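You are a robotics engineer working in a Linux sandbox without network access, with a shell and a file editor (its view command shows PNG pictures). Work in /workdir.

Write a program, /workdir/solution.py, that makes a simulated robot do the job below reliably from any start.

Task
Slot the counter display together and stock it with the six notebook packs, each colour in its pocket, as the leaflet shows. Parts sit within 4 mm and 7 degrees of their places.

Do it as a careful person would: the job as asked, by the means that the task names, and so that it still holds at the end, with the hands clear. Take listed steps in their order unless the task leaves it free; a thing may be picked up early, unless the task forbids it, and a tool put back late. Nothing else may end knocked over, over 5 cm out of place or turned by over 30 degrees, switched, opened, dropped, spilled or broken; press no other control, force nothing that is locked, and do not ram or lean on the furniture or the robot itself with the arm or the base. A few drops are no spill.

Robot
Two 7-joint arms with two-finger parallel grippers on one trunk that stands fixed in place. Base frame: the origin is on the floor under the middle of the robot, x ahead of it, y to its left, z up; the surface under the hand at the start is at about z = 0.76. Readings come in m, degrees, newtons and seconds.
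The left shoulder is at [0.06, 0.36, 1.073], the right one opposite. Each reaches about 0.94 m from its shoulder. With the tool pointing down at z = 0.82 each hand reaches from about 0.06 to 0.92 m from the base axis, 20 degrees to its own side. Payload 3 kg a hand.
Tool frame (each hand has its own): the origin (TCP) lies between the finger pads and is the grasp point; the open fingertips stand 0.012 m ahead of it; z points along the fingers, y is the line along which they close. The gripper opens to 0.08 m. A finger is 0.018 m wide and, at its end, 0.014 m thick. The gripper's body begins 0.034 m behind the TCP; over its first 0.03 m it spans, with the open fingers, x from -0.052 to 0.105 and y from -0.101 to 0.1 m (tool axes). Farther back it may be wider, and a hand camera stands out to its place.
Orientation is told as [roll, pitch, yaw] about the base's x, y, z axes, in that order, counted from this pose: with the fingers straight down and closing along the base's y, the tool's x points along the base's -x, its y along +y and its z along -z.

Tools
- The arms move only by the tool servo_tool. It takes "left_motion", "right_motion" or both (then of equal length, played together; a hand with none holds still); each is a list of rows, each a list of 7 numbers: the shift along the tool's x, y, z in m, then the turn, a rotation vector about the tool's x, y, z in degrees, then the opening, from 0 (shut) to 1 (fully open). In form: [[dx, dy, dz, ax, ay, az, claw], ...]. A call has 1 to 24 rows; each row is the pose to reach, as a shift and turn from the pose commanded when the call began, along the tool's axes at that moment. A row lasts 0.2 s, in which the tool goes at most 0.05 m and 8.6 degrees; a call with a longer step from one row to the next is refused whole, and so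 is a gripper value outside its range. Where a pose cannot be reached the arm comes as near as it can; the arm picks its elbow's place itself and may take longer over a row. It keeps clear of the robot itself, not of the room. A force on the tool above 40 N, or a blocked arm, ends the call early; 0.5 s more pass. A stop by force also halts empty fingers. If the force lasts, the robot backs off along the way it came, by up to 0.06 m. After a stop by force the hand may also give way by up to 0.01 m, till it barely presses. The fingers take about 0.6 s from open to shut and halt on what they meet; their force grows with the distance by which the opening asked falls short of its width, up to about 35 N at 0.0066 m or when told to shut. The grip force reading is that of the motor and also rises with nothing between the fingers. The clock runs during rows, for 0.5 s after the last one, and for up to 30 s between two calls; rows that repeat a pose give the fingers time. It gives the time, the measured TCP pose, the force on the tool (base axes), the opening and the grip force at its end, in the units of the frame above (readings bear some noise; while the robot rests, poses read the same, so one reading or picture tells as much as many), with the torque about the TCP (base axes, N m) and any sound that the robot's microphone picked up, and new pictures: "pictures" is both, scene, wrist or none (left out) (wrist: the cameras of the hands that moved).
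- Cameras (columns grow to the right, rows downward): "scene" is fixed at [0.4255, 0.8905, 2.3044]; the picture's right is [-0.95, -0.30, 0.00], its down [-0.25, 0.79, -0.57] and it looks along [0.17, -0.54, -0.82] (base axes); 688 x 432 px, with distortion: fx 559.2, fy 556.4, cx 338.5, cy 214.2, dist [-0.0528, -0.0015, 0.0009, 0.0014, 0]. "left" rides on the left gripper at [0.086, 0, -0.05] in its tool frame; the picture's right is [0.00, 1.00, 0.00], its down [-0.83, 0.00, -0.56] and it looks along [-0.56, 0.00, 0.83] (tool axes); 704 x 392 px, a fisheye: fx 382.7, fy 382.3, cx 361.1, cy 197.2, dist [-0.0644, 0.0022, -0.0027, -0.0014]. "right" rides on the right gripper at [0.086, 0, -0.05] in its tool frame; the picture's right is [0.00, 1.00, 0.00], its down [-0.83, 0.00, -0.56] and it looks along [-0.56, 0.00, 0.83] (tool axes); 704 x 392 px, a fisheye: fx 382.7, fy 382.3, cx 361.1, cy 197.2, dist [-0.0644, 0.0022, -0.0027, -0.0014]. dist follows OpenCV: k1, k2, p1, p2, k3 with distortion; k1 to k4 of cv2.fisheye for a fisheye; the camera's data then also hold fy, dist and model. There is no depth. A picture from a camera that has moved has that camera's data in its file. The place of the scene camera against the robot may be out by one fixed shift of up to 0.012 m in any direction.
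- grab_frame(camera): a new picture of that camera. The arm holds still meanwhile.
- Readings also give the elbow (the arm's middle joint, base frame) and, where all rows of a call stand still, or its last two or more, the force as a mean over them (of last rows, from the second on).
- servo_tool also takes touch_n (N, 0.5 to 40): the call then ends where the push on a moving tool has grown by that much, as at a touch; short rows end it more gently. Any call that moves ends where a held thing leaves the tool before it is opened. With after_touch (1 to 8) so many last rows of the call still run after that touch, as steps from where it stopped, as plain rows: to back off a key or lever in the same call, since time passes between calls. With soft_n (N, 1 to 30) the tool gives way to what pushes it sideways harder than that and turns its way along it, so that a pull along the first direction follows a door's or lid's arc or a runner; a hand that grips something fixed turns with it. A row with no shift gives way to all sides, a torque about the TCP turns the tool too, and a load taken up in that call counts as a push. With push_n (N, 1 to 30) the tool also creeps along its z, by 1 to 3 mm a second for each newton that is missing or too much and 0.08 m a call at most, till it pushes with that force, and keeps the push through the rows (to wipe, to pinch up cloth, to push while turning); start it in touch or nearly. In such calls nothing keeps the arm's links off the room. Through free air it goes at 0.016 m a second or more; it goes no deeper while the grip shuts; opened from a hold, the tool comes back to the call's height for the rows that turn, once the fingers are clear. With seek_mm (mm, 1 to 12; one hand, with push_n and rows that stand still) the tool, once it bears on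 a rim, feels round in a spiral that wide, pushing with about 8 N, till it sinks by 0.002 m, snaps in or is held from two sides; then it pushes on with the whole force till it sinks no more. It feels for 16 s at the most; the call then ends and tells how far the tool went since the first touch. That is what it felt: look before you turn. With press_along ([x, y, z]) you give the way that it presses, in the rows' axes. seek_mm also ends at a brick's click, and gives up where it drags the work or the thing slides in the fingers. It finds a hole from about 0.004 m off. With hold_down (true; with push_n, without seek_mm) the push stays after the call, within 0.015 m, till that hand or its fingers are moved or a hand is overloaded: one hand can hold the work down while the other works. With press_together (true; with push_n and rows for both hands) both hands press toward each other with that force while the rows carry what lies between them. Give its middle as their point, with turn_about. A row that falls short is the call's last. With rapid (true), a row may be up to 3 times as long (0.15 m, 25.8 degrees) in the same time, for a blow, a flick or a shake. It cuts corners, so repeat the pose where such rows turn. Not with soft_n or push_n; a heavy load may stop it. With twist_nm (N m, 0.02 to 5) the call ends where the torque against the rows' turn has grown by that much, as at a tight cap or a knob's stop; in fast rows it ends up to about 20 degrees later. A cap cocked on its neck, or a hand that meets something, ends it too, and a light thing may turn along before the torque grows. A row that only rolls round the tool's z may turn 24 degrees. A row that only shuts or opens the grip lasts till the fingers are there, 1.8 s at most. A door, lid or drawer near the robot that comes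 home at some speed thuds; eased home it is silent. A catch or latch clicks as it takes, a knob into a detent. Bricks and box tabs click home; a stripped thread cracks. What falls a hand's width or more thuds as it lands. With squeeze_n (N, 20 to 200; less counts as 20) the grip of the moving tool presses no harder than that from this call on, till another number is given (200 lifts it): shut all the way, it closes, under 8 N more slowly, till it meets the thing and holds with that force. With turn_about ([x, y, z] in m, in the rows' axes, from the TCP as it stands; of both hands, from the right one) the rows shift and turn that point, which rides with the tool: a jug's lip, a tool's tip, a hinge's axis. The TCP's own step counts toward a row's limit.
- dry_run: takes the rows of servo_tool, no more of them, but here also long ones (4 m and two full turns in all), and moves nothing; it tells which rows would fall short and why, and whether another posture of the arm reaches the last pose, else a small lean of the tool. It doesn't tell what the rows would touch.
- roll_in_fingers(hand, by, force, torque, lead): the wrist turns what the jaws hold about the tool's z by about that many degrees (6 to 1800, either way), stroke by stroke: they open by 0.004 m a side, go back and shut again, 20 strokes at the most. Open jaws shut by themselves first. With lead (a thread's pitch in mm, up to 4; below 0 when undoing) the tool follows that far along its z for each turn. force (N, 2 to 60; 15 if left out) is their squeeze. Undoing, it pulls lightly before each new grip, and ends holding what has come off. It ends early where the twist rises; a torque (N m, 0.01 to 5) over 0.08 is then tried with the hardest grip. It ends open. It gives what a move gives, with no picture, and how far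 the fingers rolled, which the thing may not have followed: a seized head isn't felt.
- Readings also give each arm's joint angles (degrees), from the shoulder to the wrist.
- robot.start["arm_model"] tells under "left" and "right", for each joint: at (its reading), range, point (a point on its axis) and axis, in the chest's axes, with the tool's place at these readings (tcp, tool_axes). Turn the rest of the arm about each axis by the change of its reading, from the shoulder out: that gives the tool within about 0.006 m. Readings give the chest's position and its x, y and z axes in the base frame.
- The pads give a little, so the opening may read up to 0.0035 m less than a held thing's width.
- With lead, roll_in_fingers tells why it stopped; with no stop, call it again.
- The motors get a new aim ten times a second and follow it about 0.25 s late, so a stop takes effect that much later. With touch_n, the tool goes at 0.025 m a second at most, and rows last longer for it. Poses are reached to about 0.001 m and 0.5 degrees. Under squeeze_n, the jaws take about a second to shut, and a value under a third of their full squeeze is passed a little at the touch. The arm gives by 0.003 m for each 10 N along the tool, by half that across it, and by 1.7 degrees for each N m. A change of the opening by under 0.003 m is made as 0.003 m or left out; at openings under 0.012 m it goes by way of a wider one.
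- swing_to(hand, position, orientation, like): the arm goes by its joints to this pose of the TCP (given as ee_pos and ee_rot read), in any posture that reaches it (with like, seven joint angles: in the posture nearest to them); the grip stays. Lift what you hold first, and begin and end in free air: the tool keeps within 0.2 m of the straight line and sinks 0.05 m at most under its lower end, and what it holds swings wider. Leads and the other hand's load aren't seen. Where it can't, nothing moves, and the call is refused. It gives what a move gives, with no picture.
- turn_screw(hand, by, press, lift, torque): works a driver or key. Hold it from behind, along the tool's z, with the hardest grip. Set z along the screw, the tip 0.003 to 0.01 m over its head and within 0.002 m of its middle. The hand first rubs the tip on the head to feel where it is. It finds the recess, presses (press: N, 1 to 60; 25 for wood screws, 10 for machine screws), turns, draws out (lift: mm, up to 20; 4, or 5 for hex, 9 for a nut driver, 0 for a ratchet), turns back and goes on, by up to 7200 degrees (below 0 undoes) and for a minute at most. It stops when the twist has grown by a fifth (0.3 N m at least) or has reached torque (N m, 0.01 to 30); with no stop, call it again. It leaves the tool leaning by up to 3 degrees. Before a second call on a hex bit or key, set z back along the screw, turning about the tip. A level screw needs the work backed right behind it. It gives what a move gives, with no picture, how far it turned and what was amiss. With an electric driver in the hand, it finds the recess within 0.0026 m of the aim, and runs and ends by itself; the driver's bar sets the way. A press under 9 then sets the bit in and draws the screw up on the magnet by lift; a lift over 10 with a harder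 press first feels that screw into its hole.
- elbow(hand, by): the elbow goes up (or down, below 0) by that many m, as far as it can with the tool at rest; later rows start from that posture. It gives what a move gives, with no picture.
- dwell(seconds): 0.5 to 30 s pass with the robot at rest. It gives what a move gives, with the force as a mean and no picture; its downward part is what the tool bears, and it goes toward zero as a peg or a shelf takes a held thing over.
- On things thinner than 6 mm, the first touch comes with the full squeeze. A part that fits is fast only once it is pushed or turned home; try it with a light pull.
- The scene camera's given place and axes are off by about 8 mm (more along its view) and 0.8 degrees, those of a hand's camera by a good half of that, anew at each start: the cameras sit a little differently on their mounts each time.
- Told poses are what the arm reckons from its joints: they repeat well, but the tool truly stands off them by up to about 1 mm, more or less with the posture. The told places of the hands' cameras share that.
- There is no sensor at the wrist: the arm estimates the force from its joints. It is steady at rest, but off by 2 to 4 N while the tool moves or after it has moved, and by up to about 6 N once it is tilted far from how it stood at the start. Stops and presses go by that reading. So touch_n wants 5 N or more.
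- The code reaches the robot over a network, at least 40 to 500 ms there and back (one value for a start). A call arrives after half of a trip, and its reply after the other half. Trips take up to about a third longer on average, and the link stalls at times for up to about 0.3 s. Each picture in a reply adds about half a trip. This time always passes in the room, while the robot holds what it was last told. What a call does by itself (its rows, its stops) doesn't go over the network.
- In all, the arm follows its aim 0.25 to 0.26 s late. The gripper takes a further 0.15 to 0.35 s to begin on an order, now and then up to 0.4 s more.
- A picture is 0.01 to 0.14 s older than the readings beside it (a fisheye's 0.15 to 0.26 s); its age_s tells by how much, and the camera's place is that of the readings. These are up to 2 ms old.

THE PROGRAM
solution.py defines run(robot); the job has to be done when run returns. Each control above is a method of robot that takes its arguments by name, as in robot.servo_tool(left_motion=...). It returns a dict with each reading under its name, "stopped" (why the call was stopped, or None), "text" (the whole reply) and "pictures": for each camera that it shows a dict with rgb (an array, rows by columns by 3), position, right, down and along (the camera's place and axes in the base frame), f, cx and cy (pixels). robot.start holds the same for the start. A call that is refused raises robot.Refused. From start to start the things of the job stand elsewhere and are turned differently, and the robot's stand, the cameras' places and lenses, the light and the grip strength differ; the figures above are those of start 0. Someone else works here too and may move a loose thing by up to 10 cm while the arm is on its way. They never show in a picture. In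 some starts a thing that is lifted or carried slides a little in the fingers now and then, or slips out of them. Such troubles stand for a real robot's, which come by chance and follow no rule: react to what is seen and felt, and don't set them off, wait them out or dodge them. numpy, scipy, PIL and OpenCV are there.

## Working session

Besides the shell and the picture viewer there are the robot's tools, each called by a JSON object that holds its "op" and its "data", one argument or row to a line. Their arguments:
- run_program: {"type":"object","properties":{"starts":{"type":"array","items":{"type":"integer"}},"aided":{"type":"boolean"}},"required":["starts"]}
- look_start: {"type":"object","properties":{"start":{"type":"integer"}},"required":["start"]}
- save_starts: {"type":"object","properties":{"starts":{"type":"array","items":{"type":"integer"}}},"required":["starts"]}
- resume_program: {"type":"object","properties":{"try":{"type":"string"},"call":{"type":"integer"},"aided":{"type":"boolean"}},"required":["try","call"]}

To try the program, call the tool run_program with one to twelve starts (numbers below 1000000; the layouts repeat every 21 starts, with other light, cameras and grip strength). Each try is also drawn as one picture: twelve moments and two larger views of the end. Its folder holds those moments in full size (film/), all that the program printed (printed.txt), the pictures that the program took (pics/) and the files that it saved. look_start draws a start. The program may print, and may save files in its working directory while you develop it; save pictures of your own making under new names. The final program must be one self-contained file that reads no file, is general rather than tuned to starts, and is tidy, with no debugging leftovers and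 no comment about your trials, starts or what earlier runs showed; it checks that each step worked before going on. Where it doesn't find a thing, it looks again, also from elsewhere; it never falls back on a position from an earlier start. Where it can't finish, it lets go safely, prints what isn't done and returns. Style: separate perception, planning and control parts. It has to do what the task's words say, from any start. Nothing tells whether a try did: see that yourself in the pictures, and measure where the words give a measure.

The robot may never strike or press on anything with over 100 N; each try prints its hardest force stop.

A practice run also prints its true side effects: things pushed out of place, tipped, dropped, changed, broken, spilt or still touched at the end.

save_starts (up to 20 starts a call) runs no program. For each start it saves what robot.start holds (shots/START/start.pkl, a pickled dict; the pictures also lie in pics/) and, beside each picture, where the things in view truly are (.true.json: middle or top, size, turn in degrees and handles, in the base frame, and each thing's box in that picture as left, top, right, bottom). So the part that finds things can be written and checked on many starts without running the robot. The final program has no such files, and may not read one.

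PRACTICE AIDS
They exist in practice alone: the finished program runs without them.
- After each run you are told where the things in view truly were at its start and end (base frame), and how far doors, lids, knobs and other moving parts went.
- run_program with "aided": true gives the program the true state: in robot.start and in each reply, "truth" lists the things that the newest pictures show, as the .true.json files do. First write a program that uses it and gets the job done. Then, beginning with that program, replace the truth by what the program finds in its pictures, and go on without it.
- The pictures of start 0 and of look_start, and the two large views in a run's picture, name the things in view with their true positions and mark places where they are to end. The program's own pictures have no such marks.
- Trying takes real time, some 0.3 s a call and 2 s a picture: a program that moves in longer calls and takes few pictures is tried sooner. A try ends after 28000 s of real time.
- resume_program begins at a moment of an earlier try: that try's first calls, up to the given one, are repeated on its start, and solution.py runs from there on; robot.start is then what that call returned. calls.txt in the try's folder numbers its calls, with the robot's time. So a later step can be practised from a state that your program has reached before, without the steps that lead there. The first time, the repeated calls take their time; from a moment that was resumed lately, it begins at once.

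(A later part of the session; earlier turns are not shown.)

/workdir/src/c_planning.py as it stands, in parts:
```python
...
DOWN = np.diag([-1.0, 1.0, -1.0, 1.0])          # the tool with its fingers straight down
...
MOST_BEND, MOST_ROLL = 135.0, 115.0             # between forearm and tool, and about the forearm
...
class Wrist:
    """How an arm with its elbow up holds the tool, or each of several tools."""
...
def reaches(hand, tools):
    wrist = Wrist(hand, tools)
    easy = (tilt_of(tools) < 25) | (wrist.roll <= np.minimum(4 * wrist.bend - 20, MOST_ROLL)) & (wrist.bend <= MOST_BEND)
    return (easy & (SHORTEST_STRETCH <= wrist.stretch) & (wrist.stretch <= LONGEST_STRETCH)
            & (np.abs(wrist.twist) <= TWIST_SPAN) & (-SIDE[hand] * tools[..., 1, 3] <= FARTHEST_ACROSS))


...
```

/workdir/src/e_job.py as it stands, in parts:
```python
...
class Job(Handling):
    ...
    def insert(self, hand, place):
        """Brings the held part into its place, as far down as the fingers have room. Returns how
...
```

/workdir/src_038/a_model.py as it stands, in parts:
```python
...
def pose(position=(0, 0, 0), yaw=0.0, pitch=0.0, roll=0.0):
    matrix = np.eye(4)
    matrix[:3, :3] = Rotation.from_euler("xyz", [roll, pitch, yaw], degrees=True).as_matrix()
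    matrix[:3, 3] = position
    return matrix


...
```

```bash
cd /workdir && sed -n 400,780p src/e_job.py
```

```text
        for attempt in range(14):
            slack = 1 + attempt // 9
            facing = abs(turn_to(plinth.pose, self.site)) < slack * SITE_TURN
            goal = self.site if facing else pose(-TURNING_ROOM * EX) @ self.site
            distance = gap_between(plinth.pose, goal)[0]
            if facing and distance < slack * SITE_SHIFT:
                self.site = plinth.pose
                return
            self.clear_away(swept_by(plinth, goal))
            if attempt == 0:
                self.locate(plinth, [self.overlook(plinth)])
            if distance > (0.1 if facing else 0.035) or not self.carry_plinth(goal):
                self.drag_plinth(goal)
        raise Trouble("the plinth could not be brought within reach")

    def drag_plinth(self, goal):
        display = self.table.display
        plan = plan_drag(display[0], goal, self.table.scene(without=display))
        if plan is None:
            raise Trouble("no hand gets at the plinth")
        self.drag(display[0], *plan, 16)

    def carry_plinth(self, goal):
        """Takes the plinth some way between both hands, with risers set aside for them. Tells whether there was a way."""
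        arms, table, plinth = self.arms, self.table, self.table.display[0]
        plan = plan_carry(plinth, goal, table.racked)
        if plan is None:
            return False
        paths, place = plan
        if any(len(free_run(hand, path, table.scene(without=[plinth]))) < len(path) for hand, path in paths.items()):
            hands = [body for path in paths.values() for tool in path for body in hand_bodies(tool, 0)]
            self.clear_away(swept_by(plinth, goal) + hands)
        self.hover({hand: path[0] for hand, path in paths.items()})
        down = {hand: [raised(path[0], lift) for lift in np.linspace(0.045, 0, 10)] for hand, path in paths.items()}
        if not arms.follow(down, touch_n=10):
            arms.follow(paths)
        self.rise_and_see(HANDS, plinth, place)
        return True

    def calibrate(self):
        plinth, views = self.table.display[0], []
        for hand in HANDS:
            for bearing, distance in ((0, 0.24), (85, 0.3), (160, 0.24), (60, 0.2)):
                views.append(self.look_at(hand, plinth.middle, (bearing, bearing - 20, bearing + 20),
                                          distances=distance + np.array([0, 0.04, 0.08, 0.14]), slants=((60, 0),)))
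        self.locate(plinth, views)
        if self.table.calibrate(views, [self.table.display]) < 0.75:
            raise Trouble("the cameras do not agree on the plinth")
        self.table.slack = 0.0005

    def fixtures(self, rack):
        """The things round a rack that cannot be set aside."""
        return [body for group in (self.table.display, *self.table.racks) if group is not rack for body in group]

    def slide_rack(self, rack, place):
        """Slides a rack over the table by one of the parts in it."""
        self.clear_away([Body(rack[0].kind, place)])
        hand = self.take(lambda: plan_handle(rack, place, self.table.scene(without=rack)), rack[0].name)
        motion = place @ inverse(rack[0].pose)
        self.arms.follow({hand: leg(hand, self.arms.aim[hand], motion @ self.arms.aim[hand], 0.005, 2)})
        self.let_go(hand)
        self.rise_and_see([hand], rack[0], place)

    def pull_rack(self, rack):
        place = plan_pull(rack, self.homes.setdefault(rack[0], rack[0].pose), self.fixtures(rack))
        if place is not None:
            self.slide_rack(rack, place)

    def return_racks(self):
        """A rack goes back as soon as its far parts are out."""
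        for rack in self.table.racks[:2]:
            home = self.homes.get(rack[0], rack[0].pose)
            if rack[1:] and gap_between(rack[0].pose, home)[0] > 0.03 and all_handy(rack, home, self.fixtures(rack)):
                self.slide_rack(rack, home)

    # ---- Fitting a part

    def goal_for(self, part, step):
        table = self.table
        return Goal(part, table.display[0].pose @ step.place, table.scene(), POCKETED.get(part.kind, 0.0))

    def grasp_for(self, part, step, scene=None):
        return plan_grasp(part, scene or self.table.scene(), self.goal_for(part, step))

    def choose(self, step):
        """The handiest part for the step; of the panels, the foremost."""
        parts = [part for part in self.table.scene(without=self.table.display) if part.name == step.name]
        return min(parts, key=lambda part: (part.kind != "panel" and cost_of(self.grasp_for(part, step)), part.middle[0]))

    def make_handy(self, step):
        """Makes room round a part that has no plain grasp, or draws its rack nearer. The near post
        is the handle of the stand, and so it waits till the far one is in reach."""
        table, part = self.table, step.part
        group = table.group_of(part)
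        if group in table.loose:
            if plan_pick(part, table.scene(), self.goal_for(part, step)) is None:
                self.clear_away([Body("reach", pose(part.middle), Shape().block(0.2, 0.2, 0.1, -0.1))])
            return
        for wanted in group[1:] if part.kind == "post" else [part]:
            if self.grasp_for(wanted, step) is None:
                grasp = self.grasp_for(wanted, step, [*table.display, *table.racked])
                if grasp is None:
                    self.pull_rack(group)
                else:
                    self.clear_away(hand_bodies(wanted.pose @ grasp.grip, FULL_OPENING))

    def height_over(self, hand, place):
        """How high the held part is over that place on the plinth."""
        return (self.arms.tool(hand) - self.table.display[0].pose @ place @ self.held[hand].grip)[2, 3]

    def carry_over(self, hand, place, lift):
        return self.table.display[0].pose @ raised(place, lift) @ self.held[hand].grip

    def measure_hold(self, hand, watcher):
        """Measures how the part sits in the fingers and where the display stands, from the holding
        hand's view and the other's."""
        hold, views, tool = self.held[hand], [self.view(hand), watcher], self.arms.tool(hand)
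        hold.part.pose = tool @ inverse(hold.flat_grip)
        self.locate(self.table.display[0], views, 0.004)
        if not self.table.measure_held(views, hold.part, tool):
            raise Trouble(f"the {hold.part.name} is not to be seen in the fingers")
        hold.grip = inverse(hold.part.pose) @ tool

    def align(self, hand, place, lift):
        """Brings the held part that high over its place, till the pictures show it there."""
        part = self.held[hand].part
        foot = np.outer((-0.5, 0.5), part.shape.size * EX)
        for _ in range(3):
            self.measure_hold(hand, self.view(OTHER[hand]))
            goal = self.table.display[0].pose @ raised(place, lift)
            miss = np.abs(apply(goal, foot) - apply(part.pose, foot))[:, :2].max()
            self.arms.settle(hand, goal @ self.held[hand].grip, apply(inverse(self.held[hand].grip), foot[1]))
            if miss < 0.0012:
                return

    def insert(self, hand, place):
        """Brings the held part into its place, as far down as the fingers have room. Returns how
        far it has yet to slide."""
        table, hold = self.table, self.held[hand]
        part, plinth = hold.part, table.display[0]
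        entering = entering_pose(part.kind, place, hand)
        low = lift_for([Body(part.kind, np.eye(4))], plinth.pose @ entering, table.display, 0.004)
        low += 0.003 * (part.kind == "post")
        high = low + 0.04
        self.go(hand, self.carry_over(hand, entering, high))
        bearings = {"panel": (70, 55, 85), "post": (100, 115, 85)}.get(part.kind, (45, 30, 60))
        watcher = self.look_at(OTHER[hand], apply(plinth.pose @ entering, (0, 0, low + 0.02)), bearings)
        for attempt in range(1 if part.kind == "header" else 4):
            offset = OFFSETS[part.misses % len(OFFSETS)]
            self.measure_hold(hand, self.view(OTHER[hand]) if attempt else watcher)
            self.arms.straight(hand, self.carry_over(hand, entering, max(low, self.height_over(hand, entering))))
            descent = leg(hand, self.arms.aim[hand], self.carry_over(hand, entering, low), 0.0033)
            if self.arms.follow({hand: descent}, touch_n=8):
                if part.kind == "post":
                    self.note_length(hand, entering)
            else:
                self.align(hand, pose(offset) @ entering, low)
                drop = max(lift_for(hand_movers(opening), self.carry_over(hand, place, 0), table.display, 0.0015)
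                           for opening in (hold.width, hold.gape))
                if drop > POCKETED.get(part.kind, 0.0) + GUIDED.get(part.kind, 0.004):
                    raise Trouble(f"the {part.name} has slid in the fingers")
                if part.kind == "panel":
                    self.slot_in(hand, entering, place)
                elif part.kind == "post":
                    self.plug_in(hand, entering, place)
                elif part.kind in POCKETED:
                    self.slide_in(hand, place, drop, offset)
                elif part.kind in BOARD_HEIGHT:
                    self.work_in(hand, place, drop)
                elif self.hang_in(hand, place):
                    return drop
                if part.kind != "header" and self.height_over(hand, place) < max(drop + 0.003, SEATED):
                    return drop
            part.misses += 1
            self.arms.straight(hand, raised(self.arms.aim[hand], high - self.height_over(hand, entering)), 0.01)
        raise Trouble(f"the {part.name} does not go in")

    def hang_in(self, hand, place):
        """Lowers the header into the posts. Tells whether it is in both: where it misses one, it turns in the fingers."""
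        self.lower(hand, self.height_over(hand, place) + 0.0035)
        self.measure_hold(hand, self.view(OTHER[hand]))
        feet = apply(inverse(self.table.display[0].pose @ place) @ self.held[hand].part.pose, np.outer(HOLE_X, EX))
        return feet[:, 2].max() < POST_SLOT / 2

    def work_in(self, hand, place, drop):
        """Lowers the held part into its place. Where it catches, it is wiggled under a light push."""
        part = self.held[hand].part
        for _ in range(4):
            height = self.height_over(hand, place)
            self.lower(hand, height - (drop or -0.0035), 8, [height - NOTCH_ENTRY] * (part.kind in BOARD_HEIGHT))
            height = self.height_over(hand, place)
            if height < max(drop + 0.003, SEATED):
                return
            self.arms.wiggle(hand, raised(self.table.display[0].pose @ place, height), 0.002)
            if not max(drop + 0.003, SEATED) < self.height_over(hand, place) < height - 0.002:
                return

    def slide_in(self, hand, place, drop, offset):
        """A pocket's back wall is higher than its front: the part keeps off that wall till it is
        past its top, and then goes down close along it."""
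        arms = self.arms
        if self.lower(hand, min(0.011, self.height_over(hand, place) - drop)) < 0.002:
            shift = self.table.display[0].pose[:3, :3] @ (0.002 * EY - offset)
            arms.follow({hand: [pose(shift) @ arms.aim[hand]] * 2})
            if self.height_over(hand, place) > drop + 0.001:
                self.work_in(hand, place, drop)

    def slot_in(self, hand, entering, place):
        """A panel's back corner finds the slot first; then its foot follows and is levelled."""
        arms, across = self.arms, self.table.display[0].pose[:3, 0]
        grip, deep = self.held[hand].grip, SLOT_DEPTH - 0.012
        for width in (0, 0.003, 0.0045):
            if self.height_over(hand, entering) > deep + 0.003:
                if width:
                    sweep = [across * width * share - 0.001 * EZ for share in np.sin(np.linspace(0, 2 * np.pi, 21))]
                    arms.follow({hand: [pose(shift) @ arms.aim[hand] for shift in sweep]})
                self.lower(hand, self.height_over(hand, entering) - deep, 6)
        if self.height_over(hand, entering) <= deep + 0.003:
            level = arms.aim[hand] @ inverse(entering @ grip) @ place @ grip
            arms.follow({hand: leg(hand, arms.aim[hand], level, 0.002, 0.8)})
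            self.lower(hand, self.height_over(hand, place) + 0.0035)

    def note_length(self, hand, entering):
        """A leaning post that touches the rim of its hole shows how far it reaches out of the
        fingers. Returns by how much that was misjudged."""
        hold, error = self.held[hand], self.height_over(hand, entering) - (SLOT_DEPTH - 0.0015)
        hold.grip = raised(hold.grip, error)
        return abs(error)

    def plug_in(self, hand, entering, place):
        """A post's lowest corner dips into the hole and is led into that corner of it; then the
        post is set upright and goes down."""
        arms, way = self.arms, self.table.display[0].pose[:3, :3] @ post_corner(hand)
        if self.lower(hand, self.height_over(hand, entering) - 0.012, 6) > 0.001:
            if self.note_length(hand, entering) > 0.006:
                return
            slope = np.tan(np.radians(POST_LEAN))
            shifts = np.outer(np.linspace(0, POST_INSET + 0.0035, 8), way - slope * EZ) + 0.0003 * EZ
            arms.follow({hand: [pose(shift) @ arms.aim[hand] for shift in shifts]})
            if self.lower(hand, self.height_over(hand, entering) - 0.0125, 6) > 0.0015:
                return
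        upright = self.carry_over(hand, place, self.height_over(hand, entering))
        arms.follow({hand: leg(hand, arms.aim[hand], upright, 0.005, 1.2)})
        self.lower(hand, self.height_over(hand, place) + 0.0035)

    def release(self, hand, place, drop):
        """Lets the part go in its place. Where it has a way to slide yet, the fingers guide it."""
        hold = self.held[hand]
        hold.part.pose = self.table.display[0].pose @ place
        self.table.display.append(hold.part)
        if drop:
            self.arms.set_opening(hand, hold.width + 0.003)
        self.let_go(hand)
        self.arms.set_opening(hand, FULL_OPENING)

    def check(self, step, views):
        """Measures where the step's part has come to stand on the display."""
        self.locate(self.table.display[0], views, 0.004)
        if not (self.table.measure_fitted(views, step.part) and self.table.sits(step.part, step.place)):
            self.table.lose(step.part)
            raise Trouble(f"the {step.name} does not sit in its place")

    def true_up(self, step):
        """Looks at a post from its side and from the front. If it leans, sets it upright between the fingers."""
        arms, table, post = self.arms, self.table, step.part
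        hands = [hand for hand in HANDS if hand not in self.held]
        hand = max(hands, key=lambda hand: -SIDE[hand] * step.place[0, 3])
        for attempt in range(3):
            self.check(step, [self.look_at(hand, post.middle + 0.07 * EZ, (bearing, bearing - 15, bearing + 15))
                              for bearing in (100, 15)])
            place = table.display[0].pose @ step.place
            grasp = plan_true_up(post, place, table.scene(without=[post]), hands) if leans(post) else None
            if grasp is None or attempt == 2:
                break
            hand, tool = grasp.hand, place @ grasp.grip
            self.go(hand, backed_off(tool, STAND_OFF))
            arms.set_opening(hand, grasp.gape)
            if not arms.probe(hand, np.outer(cautious_steps(STAND_OFF, [STAND_OFF]), tool[:3, 2])):
                for opening in (POST_SIDE + 0.008, POST_SIDE + 0.002, grasp.gape):
                    arms.set_opening(hand, opening)
                post.pose = turned_like(post, place)
            arms.straight(hand, backed_off(tool, STAND_OFF), 0.012)
        if leans(post):
            raise Trouble("a post leans")
        post.pose = turned_like(post, place)

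    def fit(self, step):
        if [step] != self.steps_left()[:1]:
            return
        if step.part is None:
            step.part = self.choose(step)
        for hand in HANDS:
            if hand in self.held and self.held[hand].part is not step.part:
                self.put_aside(hand)
            if hand not in self.held and self.arms.wound_up(hand):
                self.rest(hand)
        if step.name == "header":
            for hand in self.held:
                self.rest(hand)
            for post in (step for step in self.steps if step.name == "post"):
                self.true_up(post)
        if not self.held:
            self.make_handy(step)
        hand, place = self.pick(step.part, self.goal_for(step.part, step))
        place = inverse(self.table.display[0].pose) @ place
        self.release(hand, place, self.insert(hand, place))
        self.check(step, [self.view(hand), self.view(OTHER[hand])])

    # ---- The whole job

    def steps_left(self):
        return [step for step in self.steps if step.part not in self.table.display]

    def recover(self, afresh):
        """Brings hands and beliefs back in order after a step that went wrong; afresh, also the postures."""
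        table = self.table
        self.free_hands()
        for hand in HANDS:
            if afresh:
                self.rest(hand, afresh)
        for hand, hold in list(self.held.items()):
            if hold.part not in [step.part for step in self.steps]:
                self.put_aside(hand)
        for part in list(table.lost):
            steps = [step for step in self.steps_left() if step.name == part.name]
            part.homes += [table.display[0].pose @ step.place for step in steps]
            self.search_for(part)
            for step in steps:
                if table.sits(part, step.place):
                    for other in steps:
                        other.part = part if other is step else None
                    table.remove(part)
                    table.display.append(part)

    def persist(self, action, *arguments):
        """Does one thing, with fresh attempts where it goes wrong."""
        fell_short = False
        for attempt in range(ATTEMPTS):
            try:
                if attempt:
                    self.recover(fell_short)
                return action(*arguments)
            except Trouble as trouble:
                if attempt == ATTEMPTS - 1:
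                    raise
                print(f"Trying again: {trouble}.")
                fell_short = isinstance(trouble, FellShort)

    def work(self):
        for action in (self.survey, self.bring_plinth, self.calibrate):
            self.persist(action)
        while self.steps_left():
            self.persist(self.fit, self.steps_left()[0])
            self.persist(self.return_racks)

    def finish(self):
        """Puts down what is still held, and takes the hands clear."""
        with suppress(Trouble):
            self.free_hands()
        for hand in HANDS:
            with suppress(Trouble):
                if hand in self.held:
                    self.put_aside(hand)
                self.rest(hand)


def run(robot):
    job = Job(robot)
    try:
        job.work()
        print("The display is built and stocked.")
    except Trouble as trouble:
        print(f"Giving up: {trouble}. Not in place: {', '.join(step.name for step in job.steps_left())}.")
    job.finish()
```

```bash
cd /workdir && cat build.py dev/tail.py dev/hooks.py dev/x_roll.py dev/x_drop.py dev/lib.py dev/ev.sh dev/L.sh dev/sub.py dev/pic.py
```

```text
#!/usr/bin/env python3
"""build.py final | build.py [key=value ...] [state=runs/.../state_xxx.pkl]"""
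import sys, glob, base64, zlib, re
src = ''.join(open(f).read() for f in sorted(glob.glob('/workdir/src/[a-e]*_*.py')))
if sys.argv[1:] != ['final']:
    cfg = {}; exp = ''
    for a in sys.argv[1:]:
        k, v = a.split('=')
        if k == 'state':
            cfg['state'] = base64.b64encode(zlib.compress(open(v, 'rb').read())).decode()
            cfg['call'] = int(re.search(r'state_(\d+)', v).group(1)); cfg['skip'] = re.search(r'state_\d+_(survey|bring_plinth|calibrate|fit|lost)', v).group(1).replace('lost', 'fit'); print('resume at call', cfg['call'])
        elif k == 'exp': exp = open(v).read()
        else: cfg[k] = eval(v)
    src += open('/workdir/dev/tail.py').read().replace('__HOOKS__', open('/workdir/dev/hooks.py').read()).replace('__CFG__', repr(cfg)) + exp
compile(src, 'solution.py', 'exec')
open('/workdir/solution.py', 'w').write(src)
print(len(src.splitlines()), 'lines')


# ---------------- DEV TAIL ----------------
import pickle as _pk, base64 as _b64, time as _tm, traceback as _tb, zlib as _zl
np.set_printoptions(precision=4, suppress=True, linewidth=220)
_CFG = __CFG__
_S = dict(n=0, t=0.0, truth={}, job=None, k=0, shots={})
def _log(*a):
    line = ' '.join(map(str, (f"[{_S['n']:4d} {_S['t']:6.1f}]", *a))); open('log.txt', 'a').write(line + '\n'); _S['last'] = line[-160:]
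def _fmt(T):
    e = Rotation.from_matrix(T[:3, :3]).as_euler('xyz', degrees=True)
    return '(%.1f %.1f %.1f | %.2f %.2f %.2f)' % (*(T[:3, 3] * 1e3), *e)
def _d(a, b):
    s = pose_step(inverse(a) @ b)
    return '(%.2f %.2f %.2f | %.2f %.2f %.2f)' % (*(s[:3] * 1e3), *s[3:])
class _Robot:
    def __init__(s, r): s.r = r; s.start = r.start; s.Refused = r.Refused; _S['t'] = r.start['time_s']
    def __getattr__(s, name):
        f = getattr(s.r, name)
        def g(**kw):
            _S['n'] += 1
            out = f(**kw); _S['t'] = out.get('time_s', _S['t'])
            if out.get('truth'): _S['truth'] = out['truth']
            if name != 'grab_frame':
                hs = [h for h in HANDS if h + '_motion' in kw or kw.get('hand') == h]
                snd = [l for l in out.get('text', '').split('\n') if 'sound' in l.lower() or 'heard' in l.lower() or 'fell short' in l.lower()]
                if 'push_n' in kw and _CFG.get('pushtext'): _log(out['text'][:400])
                if out.get('stopped') or snd or 'push_n' in kw or _CFG.get('verbose') or 'touch_n' in kw:
                    _log('   .', name, {k: v for k, v in kw.items() if 'motion' not in k}, 'STOP ' + str(out['stopped']).replace('the force on the tool changed by as much as was asked', 'touch').replace('stopped in ', '').replace("; the commanded pose now lies on the row's line, as far along as the tool got", '')[:_CFG.get('stoplen', 60)] if out.get('stopped') else '', *snd,
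                         *[f"{h[0]} {np.array(out[h + '_ee_pos'])} F{out[h + '_contact_force']} w{out[h + '_gripper_width']}" for h in hs])
            return out
        return g
def _overlay(view, bodies, scene, sc=1.5):
    im = cv2.resize(np.ascontiguousarray(view.rgb[:, :, ::-1]), None, fx=sc, fy=sc, interpolation=cv2.INTER_CUBIC)
    for l in outlines([view], bodies, scene, 300):
        for (u, v), o in zip(view.project(l.points), l.borne_out()):
            cv2.circle(im, (int(((u + .5) * sc - .5) * 16), int(((v + .5) * sc - .5) * 16)), 14, (0, 255, 0) if o else (255, 0, 255), -1, cv2.LINE_AA, 4)
    return np.ascontiguousarray(im[::-1, ::-1])
def _save(tag, views, bodies, scene, force=False):
    if not (_CFG.get('overlays') or force): return
    ims = [_overlay(v, bodies, scene, 1.5 if len(views) < 3 else 1) for v in views[:8]]
    nc = 1 if len(ims) < 3 else 2
    while len(ims) % nc: ims.append(ims[0] * 0)
    _S['k'] += 1
    cv2.imwrite(f"o{_S['n']:04d}_{_S['k']:03d}_{tag.replace(' ', '_')}.jpg", np.vstack([np.hstack(ims[i:i + nc]) for i in range(0, len(ims), nc)]))
def _wrap(cls, name, before=None, after=None):
    f = getattr(cls, name)
    def g(self, *a, **k):
        ctx = before(self, *a, **k) if before else None
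        r = f(self, *a, **k)
        if after: after(self, ctx, r, *a, **k)
        return r
    setattr(cls, name, g)
__HOOKS__
class _P(_pk.Pickler):
    def persistent_id(s, o):
        if isinstance(o, Shape): return 'S' + next((k for k, v in SHAPES.items() if v is o), 'post')
        if isinstance(o, _Robot): return 'R'
        if isinstance(o, type) and o.__name__ in globals() and globals()[o.__name__] is o and o.__module__ == __name__: return 'C' + o.__name__
        return None
    def reducer_override(s, o):
        if type(o).__module__ == __name__ and not isinstance(o, (type, Shape, _Robot)) and hasattr(o, '__dict__'):
            import copyreg
            return copyreg._reconstructor, (type(o), object, None), {k: v for k, v in o.__dict__.items() if k != 'state'}
        return NotImplemented
class _U(_pk.Unpickler):
    def persistent_load(s, i): return SHAPES[i[1:]] if i[0] == 'S' else _S['robot'] if i == 'R' else globals()[i[1:]]
def _dump(job, tag):
    with open(f"state_{_S['n']:04d}_{tag.replace(' ', '_')}.pkl", 'wb') as f: _P(f).dump(job)
_run = run
def run(robot):
    import io
    _S['robot'] = robot = _Robot(robot)
    if _CFG.get('state'):
        job = _U(io.BytesIO(_zl.decompress(_b64.b64decode(_CFG['state'])))).load()
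        for b in [*job.table.scene(), *job.table.lost, *(g.part for g in job.held.values())]: b.__dict__.setdefault('reversible', b.kind == 'post' or 'riser' in b.kind); b.__dict__.setdefault('misses', 0)
        job.arms.state = robot.start; _S['n'] = _CFG['call']
        def init(self, robot): self.__dict__.update(job.__dict__)
        Job.__init__ = init
    t = _tm.process_time()
    try: _run(robot)
    except _Done: _log('DEV STOP')
    except Exception: _log('EXC', '\n'.join(l for l in _tb.format_exc().split('\n') if ('File' in l and not l.endswith(' in g')) or l[:1] not in ' ')[-700:])
    print(_S.get('last', ''))
    _log('end; cpu %.0f' % (_tm.process_time() - t))
    if _CFG.get('shots'): _pk.dump(_S['shots'], open('shots.pkl', 'wb'))
class _Done(BaseException): pass
def _rel(tb, p): return _fmt(inverse(tb.display[0].pose) @ p.pose)
_wrap(Table, 'read', None, lambda s, c, r, views: (_log('read ->', r, *[f"\n      {g[0].kind} {_fmt(g[0].pose)} sup {support(views, g, s.scene()):.2f}" for g in s.groups], [p.name for p in s.racks[1][1:]]), _save('read', views, s.scene(), s.scene(), r is not None)))
_wrap(Table, 'calibrate', None, lambda s, c, r, views, groups: (_log('mounts', *[_d(np.eye(4), s.mounts[h]) for h in HANDS], 'plinth', _fmt(s.display[0].pose)), len(groups) == 1 and _save('calib', views, groups[0], s.scene())))
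_wrap(Table, 'confirm', lambda s, v, g, *a, **k: g[0].pose, lambda s, c, r, views, g, *a, **k: ((not r or gap_between(c, g[0].pose)[0] > 0.001) and _log('  confirm', g[0].kind, r, _d(c, g[0].pose), 'sup %.2f' % support(views, g, s.scene())), not r and _save('NOconfirm ' + g[0].kind, views, g, s.scene(), True)))
_wrap(Table, 'find_again', lambda s, v, g: g[0].pose, lambda s, c, r, views, g: (_log('  find_again', g[0].kind, r, _d(c, g[0].pose)), _save('again ' + g[0].kind, views, g, s.scene(), True)))
_wrap(Table, 'find_lost', lambda s, v, p, near: _dump(_S['job'], 'lost'), lambda s, c, r, views, p, near: (_log('  FOUND' if r else '  NOT FOUND', p.name, len(views), _fmt(p.pose), 'rel', _rel(s, p), 'sup %.2f' % support(views, [p], s.scene())), _save('lost ' + p.name, views, [p], s.scene(), True)))
_wrap(Table, 'measure_part', lambda s, v, p, *a, **k: p.pose, lambda s, c, r, views, p, *a, **k: (_log('  part', p.name, r, _d(c, p.pose), 'sup %.2f' % support(views, [p], s.scene())), _save('part ' + p.name, views, [p], s.scene(), not r)))
_wrap(Table, 'measure_held', lambda s, v, p, *a, **k: (p.pose, s.display[0].pose), lambda s, c, r, views, p, *a, **k: (_log('  held', r, 'moved', _d(c[0], p.pose), 'disp', _d(c[1], s.display[0].pose), 'rel', _rel(s, p), 'sup', *['%.2f' % support([v], [p], [*s.scene(), p]) for v in views]), _save('held ' + p.name, views, [p, *s.display], [*s.scene(), p], not r)))
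_wrap(Table, 'measure_offered', lambda s, v, p, *a, **k: p.pose, lambda s, c, r, views, p, *a, **k: (_log('  offered', r, 'moved', _d(c, p.pose), 'sup', *['%.2f' % support([v], [p], [*s.scene(), p]) for v in views]), _save('offered ' + p.name, views, [p], [*s.scene(), p], True)))
def _stage(name):
    def before(s, *a, **k):
        tag = name + (' ' + a[0].name if a else '')
        _S['stage'] = _S.get('stage', 0) + 1; _S['job'] = s
        _dump(s, tag); _log('=====', tag)
        if _S['stage'] > _CFG.get('stages', 99): raise _Done()
    _wrap(Job, name, before)
    f = getattr(Job, name)
    def g(s, *a, **k):
        _S['job'] = s
        if _CFG.get('skip') and name != _CFG['skip']: return
        _CFG['skip'] = None
        return f(s, *a, **k)
    setattr(Job, name, g)
for _n in ('survey', 'bring_plinth', 'calibrate', 'fit'): _stage(_n)
_wrap(Handling, 'close_on', None, lambda s, c, r, g, pl: _log(' close_on', g.part.name, g.hand, _fmt(g.grip @ DOWN), 'tool', _fmt(g.part.pose @ g.grip @ DOWN), r, 'w', s.arms.opening(g.hand)))
_wrap(Handling, 'lower', None, lambda s, c, r, h, d, *a: _log('  lower %.1f left %.1f' % (d * 1e3, r * 1e3)))
_wrap(Handling, 'drag', lambda s, g, h, t, n: _log(' drag', g.kind, h, len(t), _fmt(t[0] @ DOWN), _fmt(t[-1] @ DOWN)), lambda s, c, r, g, *a: _log(' dragged to', _fmt(g.pose)))
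_wrap(Job, 'carry_plinth', lambda s, g: _log(' turn from', _fmt(s.table.display[0].pose)), lambda s, c, r, *a: _log(' turned', r, _fmt(s.table.display[0].pose)))
_wrap(Handling, 'rise_and_see', lambda s, hands, b, place: _log('  expected', _fmt(place)))
_wrap(Arms, 'follow', None, lambda s, c, r, paths, **k: len(paths) > 1 and _log('  two hands', len(paths['left']), 'Q', s.state['left_joint angles'], s.state['right_joint angles'], 'F', s.force('left'), s.force('right'), 'miss', *['%.1f' % (1e3 * gap_between(s.tool(h), paths[h][-1])[0]) for h in HANDS]))
_wrap(Job, 'true_up', lambda s, st: _log(' TRUEUP', _rel(s.table, st.part)), lambda s, c, r, st: _log(' trued', _rel(s.table, st.part)))
_fs = fit_shifted
def fit_shifted(views, body, others):
    b = body.pose; _fs(views, body, others)
    if body.pose is not b: _log('  SHIFTED', body.kind, _d(b, body.pose))
_wrap(Job, 'slide_rack', lambda s, r, g: _log(' slide', r[0].kind, _d(r[0].pose, g)))
_wrap(Handling, 'nudge', lambda s, r, k: _log(' nudge', r.kind, _fmt(r.pose)))
_wrap(Handling, 'hand_over', lambda s, h, g: _log(' HANDOVER from', h))
_wrap(Handling, 'put_down', lambda s, h, p: _log(' put_down', s.held[h].part.name, _fmt(p)))
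_travel = Arms.travel
def _trav(s, hand, path, *a, **k):
    start = s.aim[hand]; q = s.state[hand + '_joint angles']
    try: return _travel(s, hand, path, *a, **k)
    except Trouble as e:
        w = Wrist(hand, path[-1])
        if 'lost what' not in str(e): _log('TRAVEL FAIL', hand, _fmt(start @ DOWN), '->', _fmt(path[-1] @ DOWN), 'at', _fmt(s.tool(hand) @ DOWN), 'q', q, '->', s.state[hand + '_joint angles'], 'wrist %.3f tw %.0f bend %.0f roll %.0f' % (w.stretch, w.twist, w.bend, w.roll), 'other', _fmt(s.tool(OTHER[hand]) @ DOWN), 'elbows', s.state['left_elbow'], s.state['right_elbow'], 'WHY', s.state['text'][:300].replace('\n', ' '))
        raise
Arms.travel = _trav
_wrap(Job, 'insert', None, lambda s, c, r, h, place: _log(' inserted, height %.1f drop %.1f' % (s.height_over(h, place) * 1e3, r * 1e3)))
_wrap(Arms, 'unwind', lambda s, h, t: (s.state[h + '_joint angles'], _S['t']), lambda s, c, r, h, t: _log('  unwind', h, c[0], '->', s.state[h + '_joint angles'], '%.1fs' % (_S['t'] - c[1])))
_ti = Trouble.__init__
def _tinit(s, *a): _ti(s, *a); _log('  Trouble:', *a)
Trouble.__init__ = _tinit
_wrap(Job, 'recover', lambda s, *a: _log('RECOVER'))
def _lose(s, part):
    if part not in s.lost:
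        _log('SLIP/LOST', part.name, _fmt(part.pose)); _S['robot'].grab_frame(camera='scene')
_wrap(Table, 'lose', _lose)
_wrap(Handling, 'lift_out', lambda s, h: _log(' lift', s.held[h].part.name, h))
if _CFG.get('goon'):
    _persist = Job.persist
    def _pers(s, action, *a):
        try: return _persist(s, action, *a)
        except Trouble as e:
            if not a: raise
            _log('GAVE UP on', a[0].name, e); _S['robot'].grab_frame(camera='scene')
            s.finish(); s.steps.remove(a[0]); s.table.lost = []
    Job.persist = _pers
if 'attempts' in _CFG: ATTEMPTS = _CFG['attempts']

def _work(s):
    s.persist(s.survey)
    t, arms = s.table, s.arms
    part = min(t.racks[1][1:], key=lambda p: p.middle[0])
    rng = np.random.default_rng(_CFG.get('seed', 0))
    for k, (ROLL, PRESS) in enumerate(_CFG.get('trials', [(20, .008)] * 2)):
        globals().update(ROLL_LEAN=ROLL, ROLL_PRESS=PRESS)
        hand = s.take(lambda: next(iter(ways_to_take(part, all_grasps('pack'), t.scene())), None), 'pack')
        s.lift_out(hand); hold = s.held[hand]
        level = come_to_rest(part.shape, part.pose); best = None
        for _ in range(1500):
            p = pose((rng.uniform(.42, .66), rng.uniform(-.38, .2), TABLE_Z), rng.uniform(0, 360)) @ pose((0, 0, 0.025), 0, 0, 0)
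            c = pose(level[:3, 3] * (1, 1, 0) + TABLE_Z * EZ)
            p = p @ pose(roll=rng.choice([-45, 45])) @ inverse(pose(c[:3, 3], yaw_of(level) if abs(level[2, 2]) > .5 else yaw_of(level @ pose(pitch=90)))) @ level
            p = raised(p, TABLE_Z + 0.003 - apply(p, part.shape.corners)[:, 2].min())
            flat = Body('pack', pose(apply(p, part.shape.middle) * (1, 1, 0) + TABLE_Z * EZ), Shape().block(.16, .16, .1))
            room = clearance([Body('x', np.eye(4), flat.shape)], flat.pose, t.scene(), 0.2)[0]
            if flat.middle[0] > 0.47 and reaches(hand, p @ hold.grip) and clearance(s.movers(hand), p @ hold.grip, [TABLE, *t.scene()])[0] > 0.005 and (best is None or room > best[0]): best = room, p
        s.go(hand, best[1] @ hold.grip)
        part.pose = best[1]; del s.held[hand]; arms.gripping.discard(hand)
        arms.set_opening(hand, FULL_OPENING)
        arms.straight(hand, raised(backed_off(arms.aim[hand], 0.06), 0.05))
        s.search_for(part)
        plan = plan_roll(part, t.scene())
        _log('ROLL', ROLL, PRESS, _fmt(part.pose), plan and (plan[0], _fmt(plan[1][0] @ DOWN)))
        if plan:
            f = Arms.follow
            def slow(a, paths, **o):
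                (h, path), = paths.items()
                if len(path) < 24 or o: return f(a, paths, **o)
                for i in range(0, len(path), 4):
                    r = f(a, {h: path[i:i + 4]}); _log('   row', i, r, a.force(h), _d(a.aim[h], a.tool(h))); a.picture(h)
                    if r: return r
            if _CFG.get('slow'): Arms.follow = slow
            s.roll_up(part, *plan)
            Arms.follow = f
            _log('ROLLED', _fmt(part.pose), 'up', part.pose[2, :3])
Job.work = _work

_rng = np.random.default_rng(_CFG.get('seed', 0))
_ins = Job.insert
def _drop_insert(s, hand, place):
    i = 20 - len(s.steps_left())
    if i in _CFG['drops']:
        _CFG['drops'].remove(i)
        hold = s.held[hand]; part = hold.part
        for _ in range(3000):
            p = pose((_rng.uniform(.45, .8), _rng.uniform(-.45, .5), TABLE_Z + _CFG.get('dropz', 0.07)), _rng.uniform(0, 360), _rng.uniform(-25, 25), _rng.choice([-1, 1]) * _rng.uniform(12, 30))
            tool = p @ hold.grip
            if reaches(hand, tool) and room_for(part, raised(p, -0.07), s.table.scene(), 0.1)[0] > _CFG.get('droproom', 0.05) and clearance(s.movers(hand), tool, [TABLE, *s.table.scene()])[0] > 0.03: break
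        s.go(hand, tool)
        _log('TESTDROP', part.name, _fmt(p))
        r = s.arms.robot
        r.servo_tool(**{hand + '_motion': [[0, 0, 0, 0, 0, 0, 1]] * 5})
        r.servo_tool(**{hand + '_motion': [[0, 0, -0.03 * k, 0, 0, 0, 1] for k in (1, 2)] + [[0, 0, -0.06, 0, 0, 0, s.arms.claw[hand]]] * 5})
        s.arms.state = r.servo_tool(**{hand + '_motion': [[0, 0, 0, 0, 0, 0, s.arms.claw[hand]]]})
        s.arms.aim[hand] = s.arms.tool(hand)
        s.arms.follow({hand: [s.arms.aim[hand]]})
    return _ins(s, hand, place)
Job.insert = _drop_insert
import sys, pickle, time, glob
import numpy as np
np.set_printoptions(precision=4,suppress=True,linewidth=200)
src="".join(open(f).read() for f in sorted(glob.glob("/workdir/src/[a-e]*_*.py")))
exec(compile(src,'solution','exec'))
def mkview(p,mount=np.eye(4)):
    T=np.eye(4); T[:3,3],T[:3,:3]=p['ee']; far=pose((0,0,5))
    h=p['hand']; o='left' if h=='right' else 'right'
    return View(p,h,mount,{h:T,o:far},{h:p['width'],o:0.08})
def overlay(view,bodies,scene,sc=2,crop=None,match=True):
    im=cv2.resize(np.ascontiguousarray(view.rgb[:,:,::-1]),None,fx=sc,fy=sc,interpolation=cv2.INTER_CUBIC)
    for l in outlines([view],bodies,scene,2000):
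        px=view.project(l.points); ok=l.borne_out()
        for (u,v),o in zip(px,ok):
            cv2.circle(im,(int(((u+.5)*sc-.5)*16),int(((v+.5)*sc-.5)*16)),14,(0,255,0) if o else (255,0,255),-1,cv2.LINE_AA,4)
    return np.ascontiguousarray(im[::-1,::-1])
def mosaic(ims,nc,fn='/workdir/v/a.png'):
    ims=list(ims)
    while len(ims)%nc: ims.append(ims[0]*0)
    cv2.imwrite(fn,np.vstack([np.hstack(ims[i:i+nc]) for i in range(0,len(ims),nc)]))
def at(kind,contents,place):
    g=loaded(kind,contents); place_bodies(g,place); return g
import json, os
_CAM=np.eye(4); _CAM[:3,:3]=np.array([[0,1,0],[-0.829,0,-0.559],[-0.559,0,0.829]]).T; _CAM[:3,3]=[0.086,0,-0.05]; _CAM=rigid(_CAM)
class _U(pickle.Unpickler):
    def persistent_load(s,i): return SHAPES[i[1:]] if i[0]=='S' else None if i=='R' else globals()[i[1:]]
def rundir(run): return sorted(glob.glob(f'/workdir/runs/{run}*'))[0]
def load_state(run,call):
    fs=sorted(glob.glob(rundir(run)+'/state_*.pkl')); f=[x for x in fs if int(os.path.basename(x)[6:10])<=call][-1]
    return _U(open(f,'rb')).load()
def picfile(run,call):
    d=rundir(run)
    files=sorted((f for f in glob.glob(d+'/pics/*.png') if not os.path.basename(f).startswith('000_')),key=lambda f:int(os.path.basename(f).split('_')[0]))
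    grabs=[int(l.split()[0]) for l in open(d+'/calls.txt') if 'grab_frame' in l]
    n=min(len(files),len(grabs))
    return files[-n:][int(np.argmin([abs(g-call) for g in grabs[-n:]]))]
def view_of(run,call,mounts,width=0.08):
    f=picfile(run,call); p=json.load(open(f[:-4]+'.json')); p['rgb']=cv2.imread(f)[:,:,::-1].copy()
    h='left' if 'left' in os.path.basename(f) else 'right'; T=np.eye(4); T[:3,:3]=np.array([p['right'],p['down'],p['along']]).T; T[:3,3]=p['position']
    return View(p,h,mounts[h],{h:rigid(T)@inverse(_CAM),OTHER[h]:pose((0,0,5))},{h:width,OTHER[h]:0.08})
def fmt(T):
    e=Rotation.from_matrix(T[:3,:3]).as_euler('xyz',degrees=True); return '(%.1f %.1f %.1f | %.2f %.2f %.2f)'%(*(T[:3,3]*1e3),*e)
def dd(a,b):
    s=pose_step(inverse(a)@b); return '(%.2f %.2f %.2f | %.2f %.2f %.2f)'%(*(s[:3]*1e3),*s[3:])
def grabs(run,a,b): return [int(l.split()[0]) for l in open(rundir(run)+'/calls.txt') if 'grab_frame' in l and a<int(l.split()[0])<=b]
def stages(run): return [(int(os.path.basename(f)[6:10]),os.path.basename(f)[11:-4]) for f in sorted(glob.glob(rundir(run)+'/state_*.pkl'))]
# usage: ev.sh RUNPREFIX [width]  -> notable events of each start
for d in /workdir/runs/$1_*; do echo "## $(basename $d)"; grep -E "RECOVER|SLIP|FAIL|EXC|Error|Trouble:|limit|again|False|nudge|end;|DEV|GAVE|LOST|FOUND" $d/log.txt | sed 's/  */ /g; s/servo_tool //; s/the commanded pose is now the measured one//' | cut -c1-${2:-170}; done
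# usage: L.sh RUN START from to [width]
awk -v a=$3 -v b=$4 '{n=substr($0,2,4)+0} n>=a && n<=b' /workdir/runs/$1_start$2/log.txt | sed 's/  */ /g; s/servo_tool //; s/touch_n/t/; s/(the readings are from after the stop)//' | cut -c1-${5:-200}
T='/workdir/src/bc_table.py'
A,B,S,C,D,J=['/workdir/src/'+n+'.py' for n in ('a_model','b_perception','bb_search','c_planning','d_control','e_job')]
def sub(f, a, b):
    s=open(f).read(); assert s.count(a)==1, (f,a,s.count(a)); open(f,'w').write(s.replace(a,b))
def between(f, a, b, new):
    s=open(f).read(); assert s.count(a)==1,(a,s.count(a)); i=s.index(a); j=s.index(b,i) if b else len(s); open(f,'w').write(s[:i]+new+s[j:])
"""pic.py RUN out.png call [call ...]  -> montage of the pictures that these grab_frame calls took (wrist pictures turned upright)"""
import sys, glob, os, cv2, numpy as np
run, out, calls = sys.argv[1], sys.argv[2], [int(c) for c in sys.argv[3:]]
d = glob.glob(f'/workdir/runs/{run}*')[0]
files = sorted((f for f in glob.glob(d + '/pics/*.png') if not os.path.basename(f).startswith('000_')), key=lambda f: int(os.path.basename(f).split('_')[0]))
grabs = [int(l.split()[0]) for l in open(d + '/calls.txt') if 'grab_frame' in l]
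n = min(len(files), len(grabs)); files, grabs = files[-n:], grabs[-n:]
ims = []
for c in calls:
    i = int(np.argmin([abs(g - c) for g in grabs])); im = cv2.imread(files[i]); print(grabs[i], files[i])
    if 'scene' not in files[i]: im = np.ascontiguousarray(im[::-1, ::-1])
    ims.append(cv2.resize(im, (704, 392)))
nc = 1 if len(ims) == 1 else 2
while len(ims) % nc: ims.append(ims[0] * 0)
cv2.imwrite(out, np.vstack([np.hstack(ims[i:i + nc]) for i in range(0, len(ims), nc)]))
```

```bash
cd /workdir && sed -i 's/TABLE_Z + 0.003 - apply/TABLE_Z + 0.006 - apply/; s/\[0\] > 0.005 and (best/[0] > 0.004 and (best/; s/rng.choice(\[-45, 45\])/rng.choice([-38, 38])/' dev/x_roll.py && python build.py exp=dev/x_roll.py slow=1 "trials=[(20,.008),(20,.008)]"
```

```text
3163 lines
```

{"op": "run_program", "data": {
  "starts": [13]
}}

```text
start 13: the program ran to its end; ended at 151 s after 79 calls; force stops 0; side effects: none; picture: runs/041_start13/film.png
truly, at the start (base frame, m): display plinth middle [0.747, 0.031, 0.773], turned -91.0 degrees; stepped side panel middle [0.753, 0.398, 0.842], turned -87.0 degrees; stepped side panel middle [0.793, 0.4, 0.842], turned -87.0 degrees; stepped side panel middle [0.832, 0.402, 0.842], turned -87.0 degrees; price board middle [0.593, 0.38, 0.788], turned -87.0 degrees; low cross board middle [0.673, 0.385, 0.803], turned -87.0 degrees; high cross board middle [0.713, 0.387, 0.818], turned -87.0 degrees; tall cross board middle [0.873, 0.395, 0.833], turned -87.0 degrees; low riser middle [0.566, 0.045, 0.775], turned 84.0 degrees; low riser middle [0.511, 0.157, 0.775], turned 20.0 degrees; tall riser middle [0.54, -0.163, 0.79], turned -40.0 degrees; tall riser middle [0.474, 0.071, 0.79], turned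 14.0 degrees; blue notebook pack middle [0.724, -0.351, 0.839], turned -81.0 degrees; orange notebook pack middle [0.764, -0.214, 0.839], turned -81.0 degrees; red notebook pack middle [0.645, -0.232, 0.839], turned -81.0 degrees; green notebook pack middle [0.783, -0.342, 0.839], turned -81.0 degrees
truly, at the end (base frame, m): display plinth middle [0.747, 0.031, 0.773], turned -91.0 degrees; stepped side panel middle [0.753, 0.398, 0.842], turned -87.0 degrees; stepped side panel middle [0.793, 0.4, 0.842], turned -87.0 degrees; stepped side panel middle [0.832, 0.402, 0.842], turned -87.0 degrees; price board middle [0.593, 0.38, 0.788], turned -87.0 degrees; low cross board middle [0.673, 0.385, 0.803], turned -87.0 degrees; high cross board middle [0.713, 0.387, 0.818], turned -87.0 degrees; tall cross board middle [0.873, 0.395, 0.833], turned -87.0 degrees; low riser middle [0.566, 0.045, 0.775], turned 84.0 degrees; low riser middle [0.511, 0.157, 0.775], turned 20.0 degrees; tall riser middle [0.54, -0.163, 0.79], turned -40.0 degrees; tall riser middle [0.474, 0.071, 0.79], turned 14.0 degrees; blue notebook pack middle [0.724, -0.351, 0.839], turned -81.0 degrees; orange notebook pack middle [0.764, -0.214, 0.839], turned -81.0 degrees; red notebook pack middle [0.471, -0.37, 0.775], turned -11.0 degrees; green notebook pack middle [0.783, -0.342, 0.839], turned -81.0 degrees
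Giving up: the right hand fell short of its goal. Not in place: panel, panel, panel, price board, low board, high board, tall board, low riser, low riser, tall riser, tall riser, blue pack, orange pack, red pack, green pack, pink pack, purple pack, post, post, header.
[  78  150.8]    row 24 None [ 3.   2.  -0.8] (-0.20 0.70 0.20 | 0.10 -0.00 -0.10)
```

```bash
cd /workdir && bash dev/L.sh 041 13 20 100 330
```

```text
[ 21 64.6] close_on red pack right (0.0 0.0 141.5 | 0.00 0.00 0.00) tool (644.6 -229.1 907.5 | 0.01 -0.00 -81.23) True w 0.0296
[ 21 64.6] lift red pack right
[ 25 79.1] SLIP/LOST red pack (483.2 -298.7 775.2 | 38.00 0.00 -11.16)
[ 39 102.7] confirm pack rack True (2.90 -0.10 -0.00 | 0.00 0.00 0.32) sup 0.76
[ 39 102.7] confirm tall riser True (0.07 -5.11 0.00 | -0.00 -0.00 0.22) sup 0.93
[ 39 102.7] FOUND red pack 4 (485.8 -297.2 775.0 | 90.00 0.00 -11.24) rel (333.8 -252.8 15.0 | 90.00 -0.00 79.65) sup 0.76
[ 39 102.7] ROLL 20 0.008 (485.8 -297.2 775.0 | 90.00 0.00 -11.24) ('right', '(397.9 -457.1 800.9 | 0.00 20.00 168.76)')
[ 41 114.2] row 0 None [ 1.3 -0.6 2.1] (0.12 -0.59 0.53 | -0.06 -0.03 -0.17)
[ 43 116.1] row 4 None [3.1 0.1 0. ] (-0.34 0.57 0.16 | 0.05 0.00 -0.04)
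[ 45 118.0] row 8 None [ 4.6 -1.6 0.2] (0.41 -0.48 0.82 | -0.01 -0.08 -0.07)
[ 47 119.8] row 12 None [ 2.9 -1.3 0.2] (-0.14 0.02 0.29 | 0.14 0.16 -0.05)
[ 49 121.7] row 16 None [ 3.3 -0.4 -0.7] (0.31 -0.55 0.48 | -0.05 -0.21 -0.17)
[ 51 123.7] row 20 None [ 2.7 -0.4 -0.9] (0.04 0.07 -0.22 | -0.09 0.00 -0.04)
[ 53 125.6] row 24 None [1.7 0.5 2.4] (-0.44 -0.38 0.23 | -0.02 0.00 0.06)
[ 55 127.4] row 28 None [ 2.2 -1.6 0.4] (7.40 0.70 -19.19 | -0.02 -0.20 0.06)
[ 57 128.8] Trouble: the right hand fell short of its goal
[ 57 128.8] TRAVEL FAIL right (380.0 -570.1 1059.9 | 0.03 -0.03 0.03) -> (397.9 -457.1 850.9 | 0.00 20.00 168.76) at (398.3 -457.7 870.3 | -0.10 19.70 168.80) q [-33.3, -28.5, 0.0, 149.0, 0.1, 59.5, -33.4] -> [-31.6, -3.4, -2.8, 167.8, -71.4, -7.9, -130.8] wrist 0.363 tw 47 bend 8 roll 11 other (380.2 570.2 1060.1 | 0.00 0.10 0.
[ 60 131.4] Trouble: the right hand fell short of its goal
[ 60 131.4] TRAVEL FAIL right (398.3 -457.7 870.3 | -0.10 19.70 168.80) -> (397.9 -457.1 808.9 | 0.00 20.00 168.76) at (397.5 -457.7 868.7 | -0.10 19.60 168.70) q [-31.6, -3.4, -2.8, 167.8, -71.4, -7.9, -130.8] -> [-35.1, -2.5, 0.1, 166.2, -78.4, -8.0, -124.2] wrist 0.366 tw 44 bend 2 roll 59 other (380.1 570.3 1060.1 | 0.00 0.1
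[ 66 139.6] row 0 None [ 3.5 0.3 -0.2] (0.13 -0.03 0.05 | -0.13 -0.21 -0.04)
[ 68 141.5] row 4 None [ 2.5 -0.9 0.4] (0.01 0.12 -0.01 | 0.01 0.21 -0.01)
[ 70 143.5] row 8 None [2.5 0.1 0.4] (-0.13 0.35 -0.08 | 0.25 -0.22 0.18)
[ 72 145.3] row 12 None [ 2.8 -1. -1.5] (-0.37 0.29 0.15 | -0.03 -0.05 0.30)
[ 74 147.2] row 16 None [ 3.2 -0.1 -0.4] (0.25 -0.32 0.02 | 0.03 -0.35 0.12)
[ 76 149.1] row 20 None [ 1.3 2. -0.5] (0.06 -0.08 0.10 | 0.02 -0.16 0.24)
[ 78 150.8] row 24 None [ 3. 2. -0.8] (-0.20 0.70 0.20 | 0.10 -0.00 -0.10)
[ 79 150.8] end; cpu 41
```

```bash
cd /workdir && cat > /tmp/t.py <<'E'
import sys; sys.path.insert(0,'dev')
from lib import *
rng=np.random.default_rng(0)
for hand in ['right']:
  for tilt in (0,5,10,15,20,24):
    T=np.array([pose((rng.uniform(.36,.9),rng.uniform(-.6,.28),rng.uniform(.77,1.3)),rng.uniform(0,360),tilt)@pose(yaw=rng.uniform(0,360))@DOWN for _ in range(5000)])
    w=Wrist(hand,T); ok=reaches(hand,T); second=(w.roll <= np.minimum(4 * w.bend - 20, MOST_ROLL)) & (w.bend <= MOST_BEND)
    bad=ok&~second
    print(tilt,ok.sum(),bad.sum(), np.percentile(w.bend[ok],[0,1,10]), T[bad][:,:3,3].mean(0) if bad.any() else '', w.bend[bad][:6], w.roll[bad][:6])
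import pickle
st=pickle.load(open(glob.glob('shots/*/start.pkl')[0],'rb'))
print([j['range'] for j in st['arm_model']['right']['joints']] if 'joints' in st['arm_model']['right'] else st['arm_model']['right'])
E
python /tmp/t.py
```

```text
0 3060 2 [ 0.5206 13.7824 31.8359] [ 0.3782 -0.3515  0.7796] [0.5206 3.2498] [0. 0.]
5 3050 16 [ 4.072  12.8574 30.709 ] [ 0.4269 -0.3571  0.7855] [11.0132  8.1849  8.081   9.4511  7.6109  4.3627] [25.1858 17.469  16.6651 29.4687 22.1544  2.4391]
10 3052 31 [ 3.004  11.5319 29.6525] [ 0.4283 -0.2802  0.8091] [ 7.3515  7.6363 13.4881  5.4214 12.5361  5.0191] [14.6166 17.7409 45.6694  9.6223 37.7985  8.2366]
15 3086 52 [ 2.3107 10.1494 27.5249] [ 0.4535 -0.2767  0.8179] [11.0191 14.8084 10.4137 11.3653  3.0886 14.5492] [25.2649 48.9065 25.5104 31.3449 24.6597 46.4291]
20 3053 66 [ 1.5089  9.9738 25.9456] [ 0.4451 -0.3023  0.8305] [13.083   2.8167  9.4862 15.4112 10.3733 11.1661] [ 34.4845 125.2582  55.3049  44.4004  27.3351  29.648 ]
24 3108 92 [ 1.5969  9.3405 22.8427] [ 0.474  -0.3048  0.8251] [15.5087 10.9013 13.2456 11.7027  4.2369 15.2171] [ 44.4521 137.9704  36.6912  38.4434  38.4727  45.6762]
{'at': [0.36, -12.04, 4.41, 129.42, 1.04, 62.66, 4.24], 'range': [[-164.0, 164.0], [-99.0, 99.0], [-164.0, 164.0], [6.0, 174.0], [-164.0, 164.0], [-33.0, 179.0], [-209.0, 119.0]], 'point': [[0.06, -0.36, 0.0], [0.06, -0.36, 0.0], [-0.0059, -0.3604, 0.309], [0.0745, -0.3536, 0.3262], [0.4522, -0.3244, 0.2226], [0.4522, -0.3244, 0.2226], [0.5399, -0.318, 0.1155]], 'axis': [[0.0, 0.0, 1.0], [-0.0062, 1.0, 0.0], [-0.2086, -0.0013, 0.978], [-0.0813, 0.9966, -0.016], [0.8853, 0.0648, -0.4604], [-0.073, 0.9973, 0.0001], [-0.0012, 0.0, -1.0]], 'slides': [False, False, False, False, False, False, False], 'tcp': [0.5397, -0.318, 0.0155], 'tool_axes':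 [[-1.0, 0.0009, 0.0012], [0.0009, 1.0, 0.0], [-0.0012, 0.0, -1.0]]}
```

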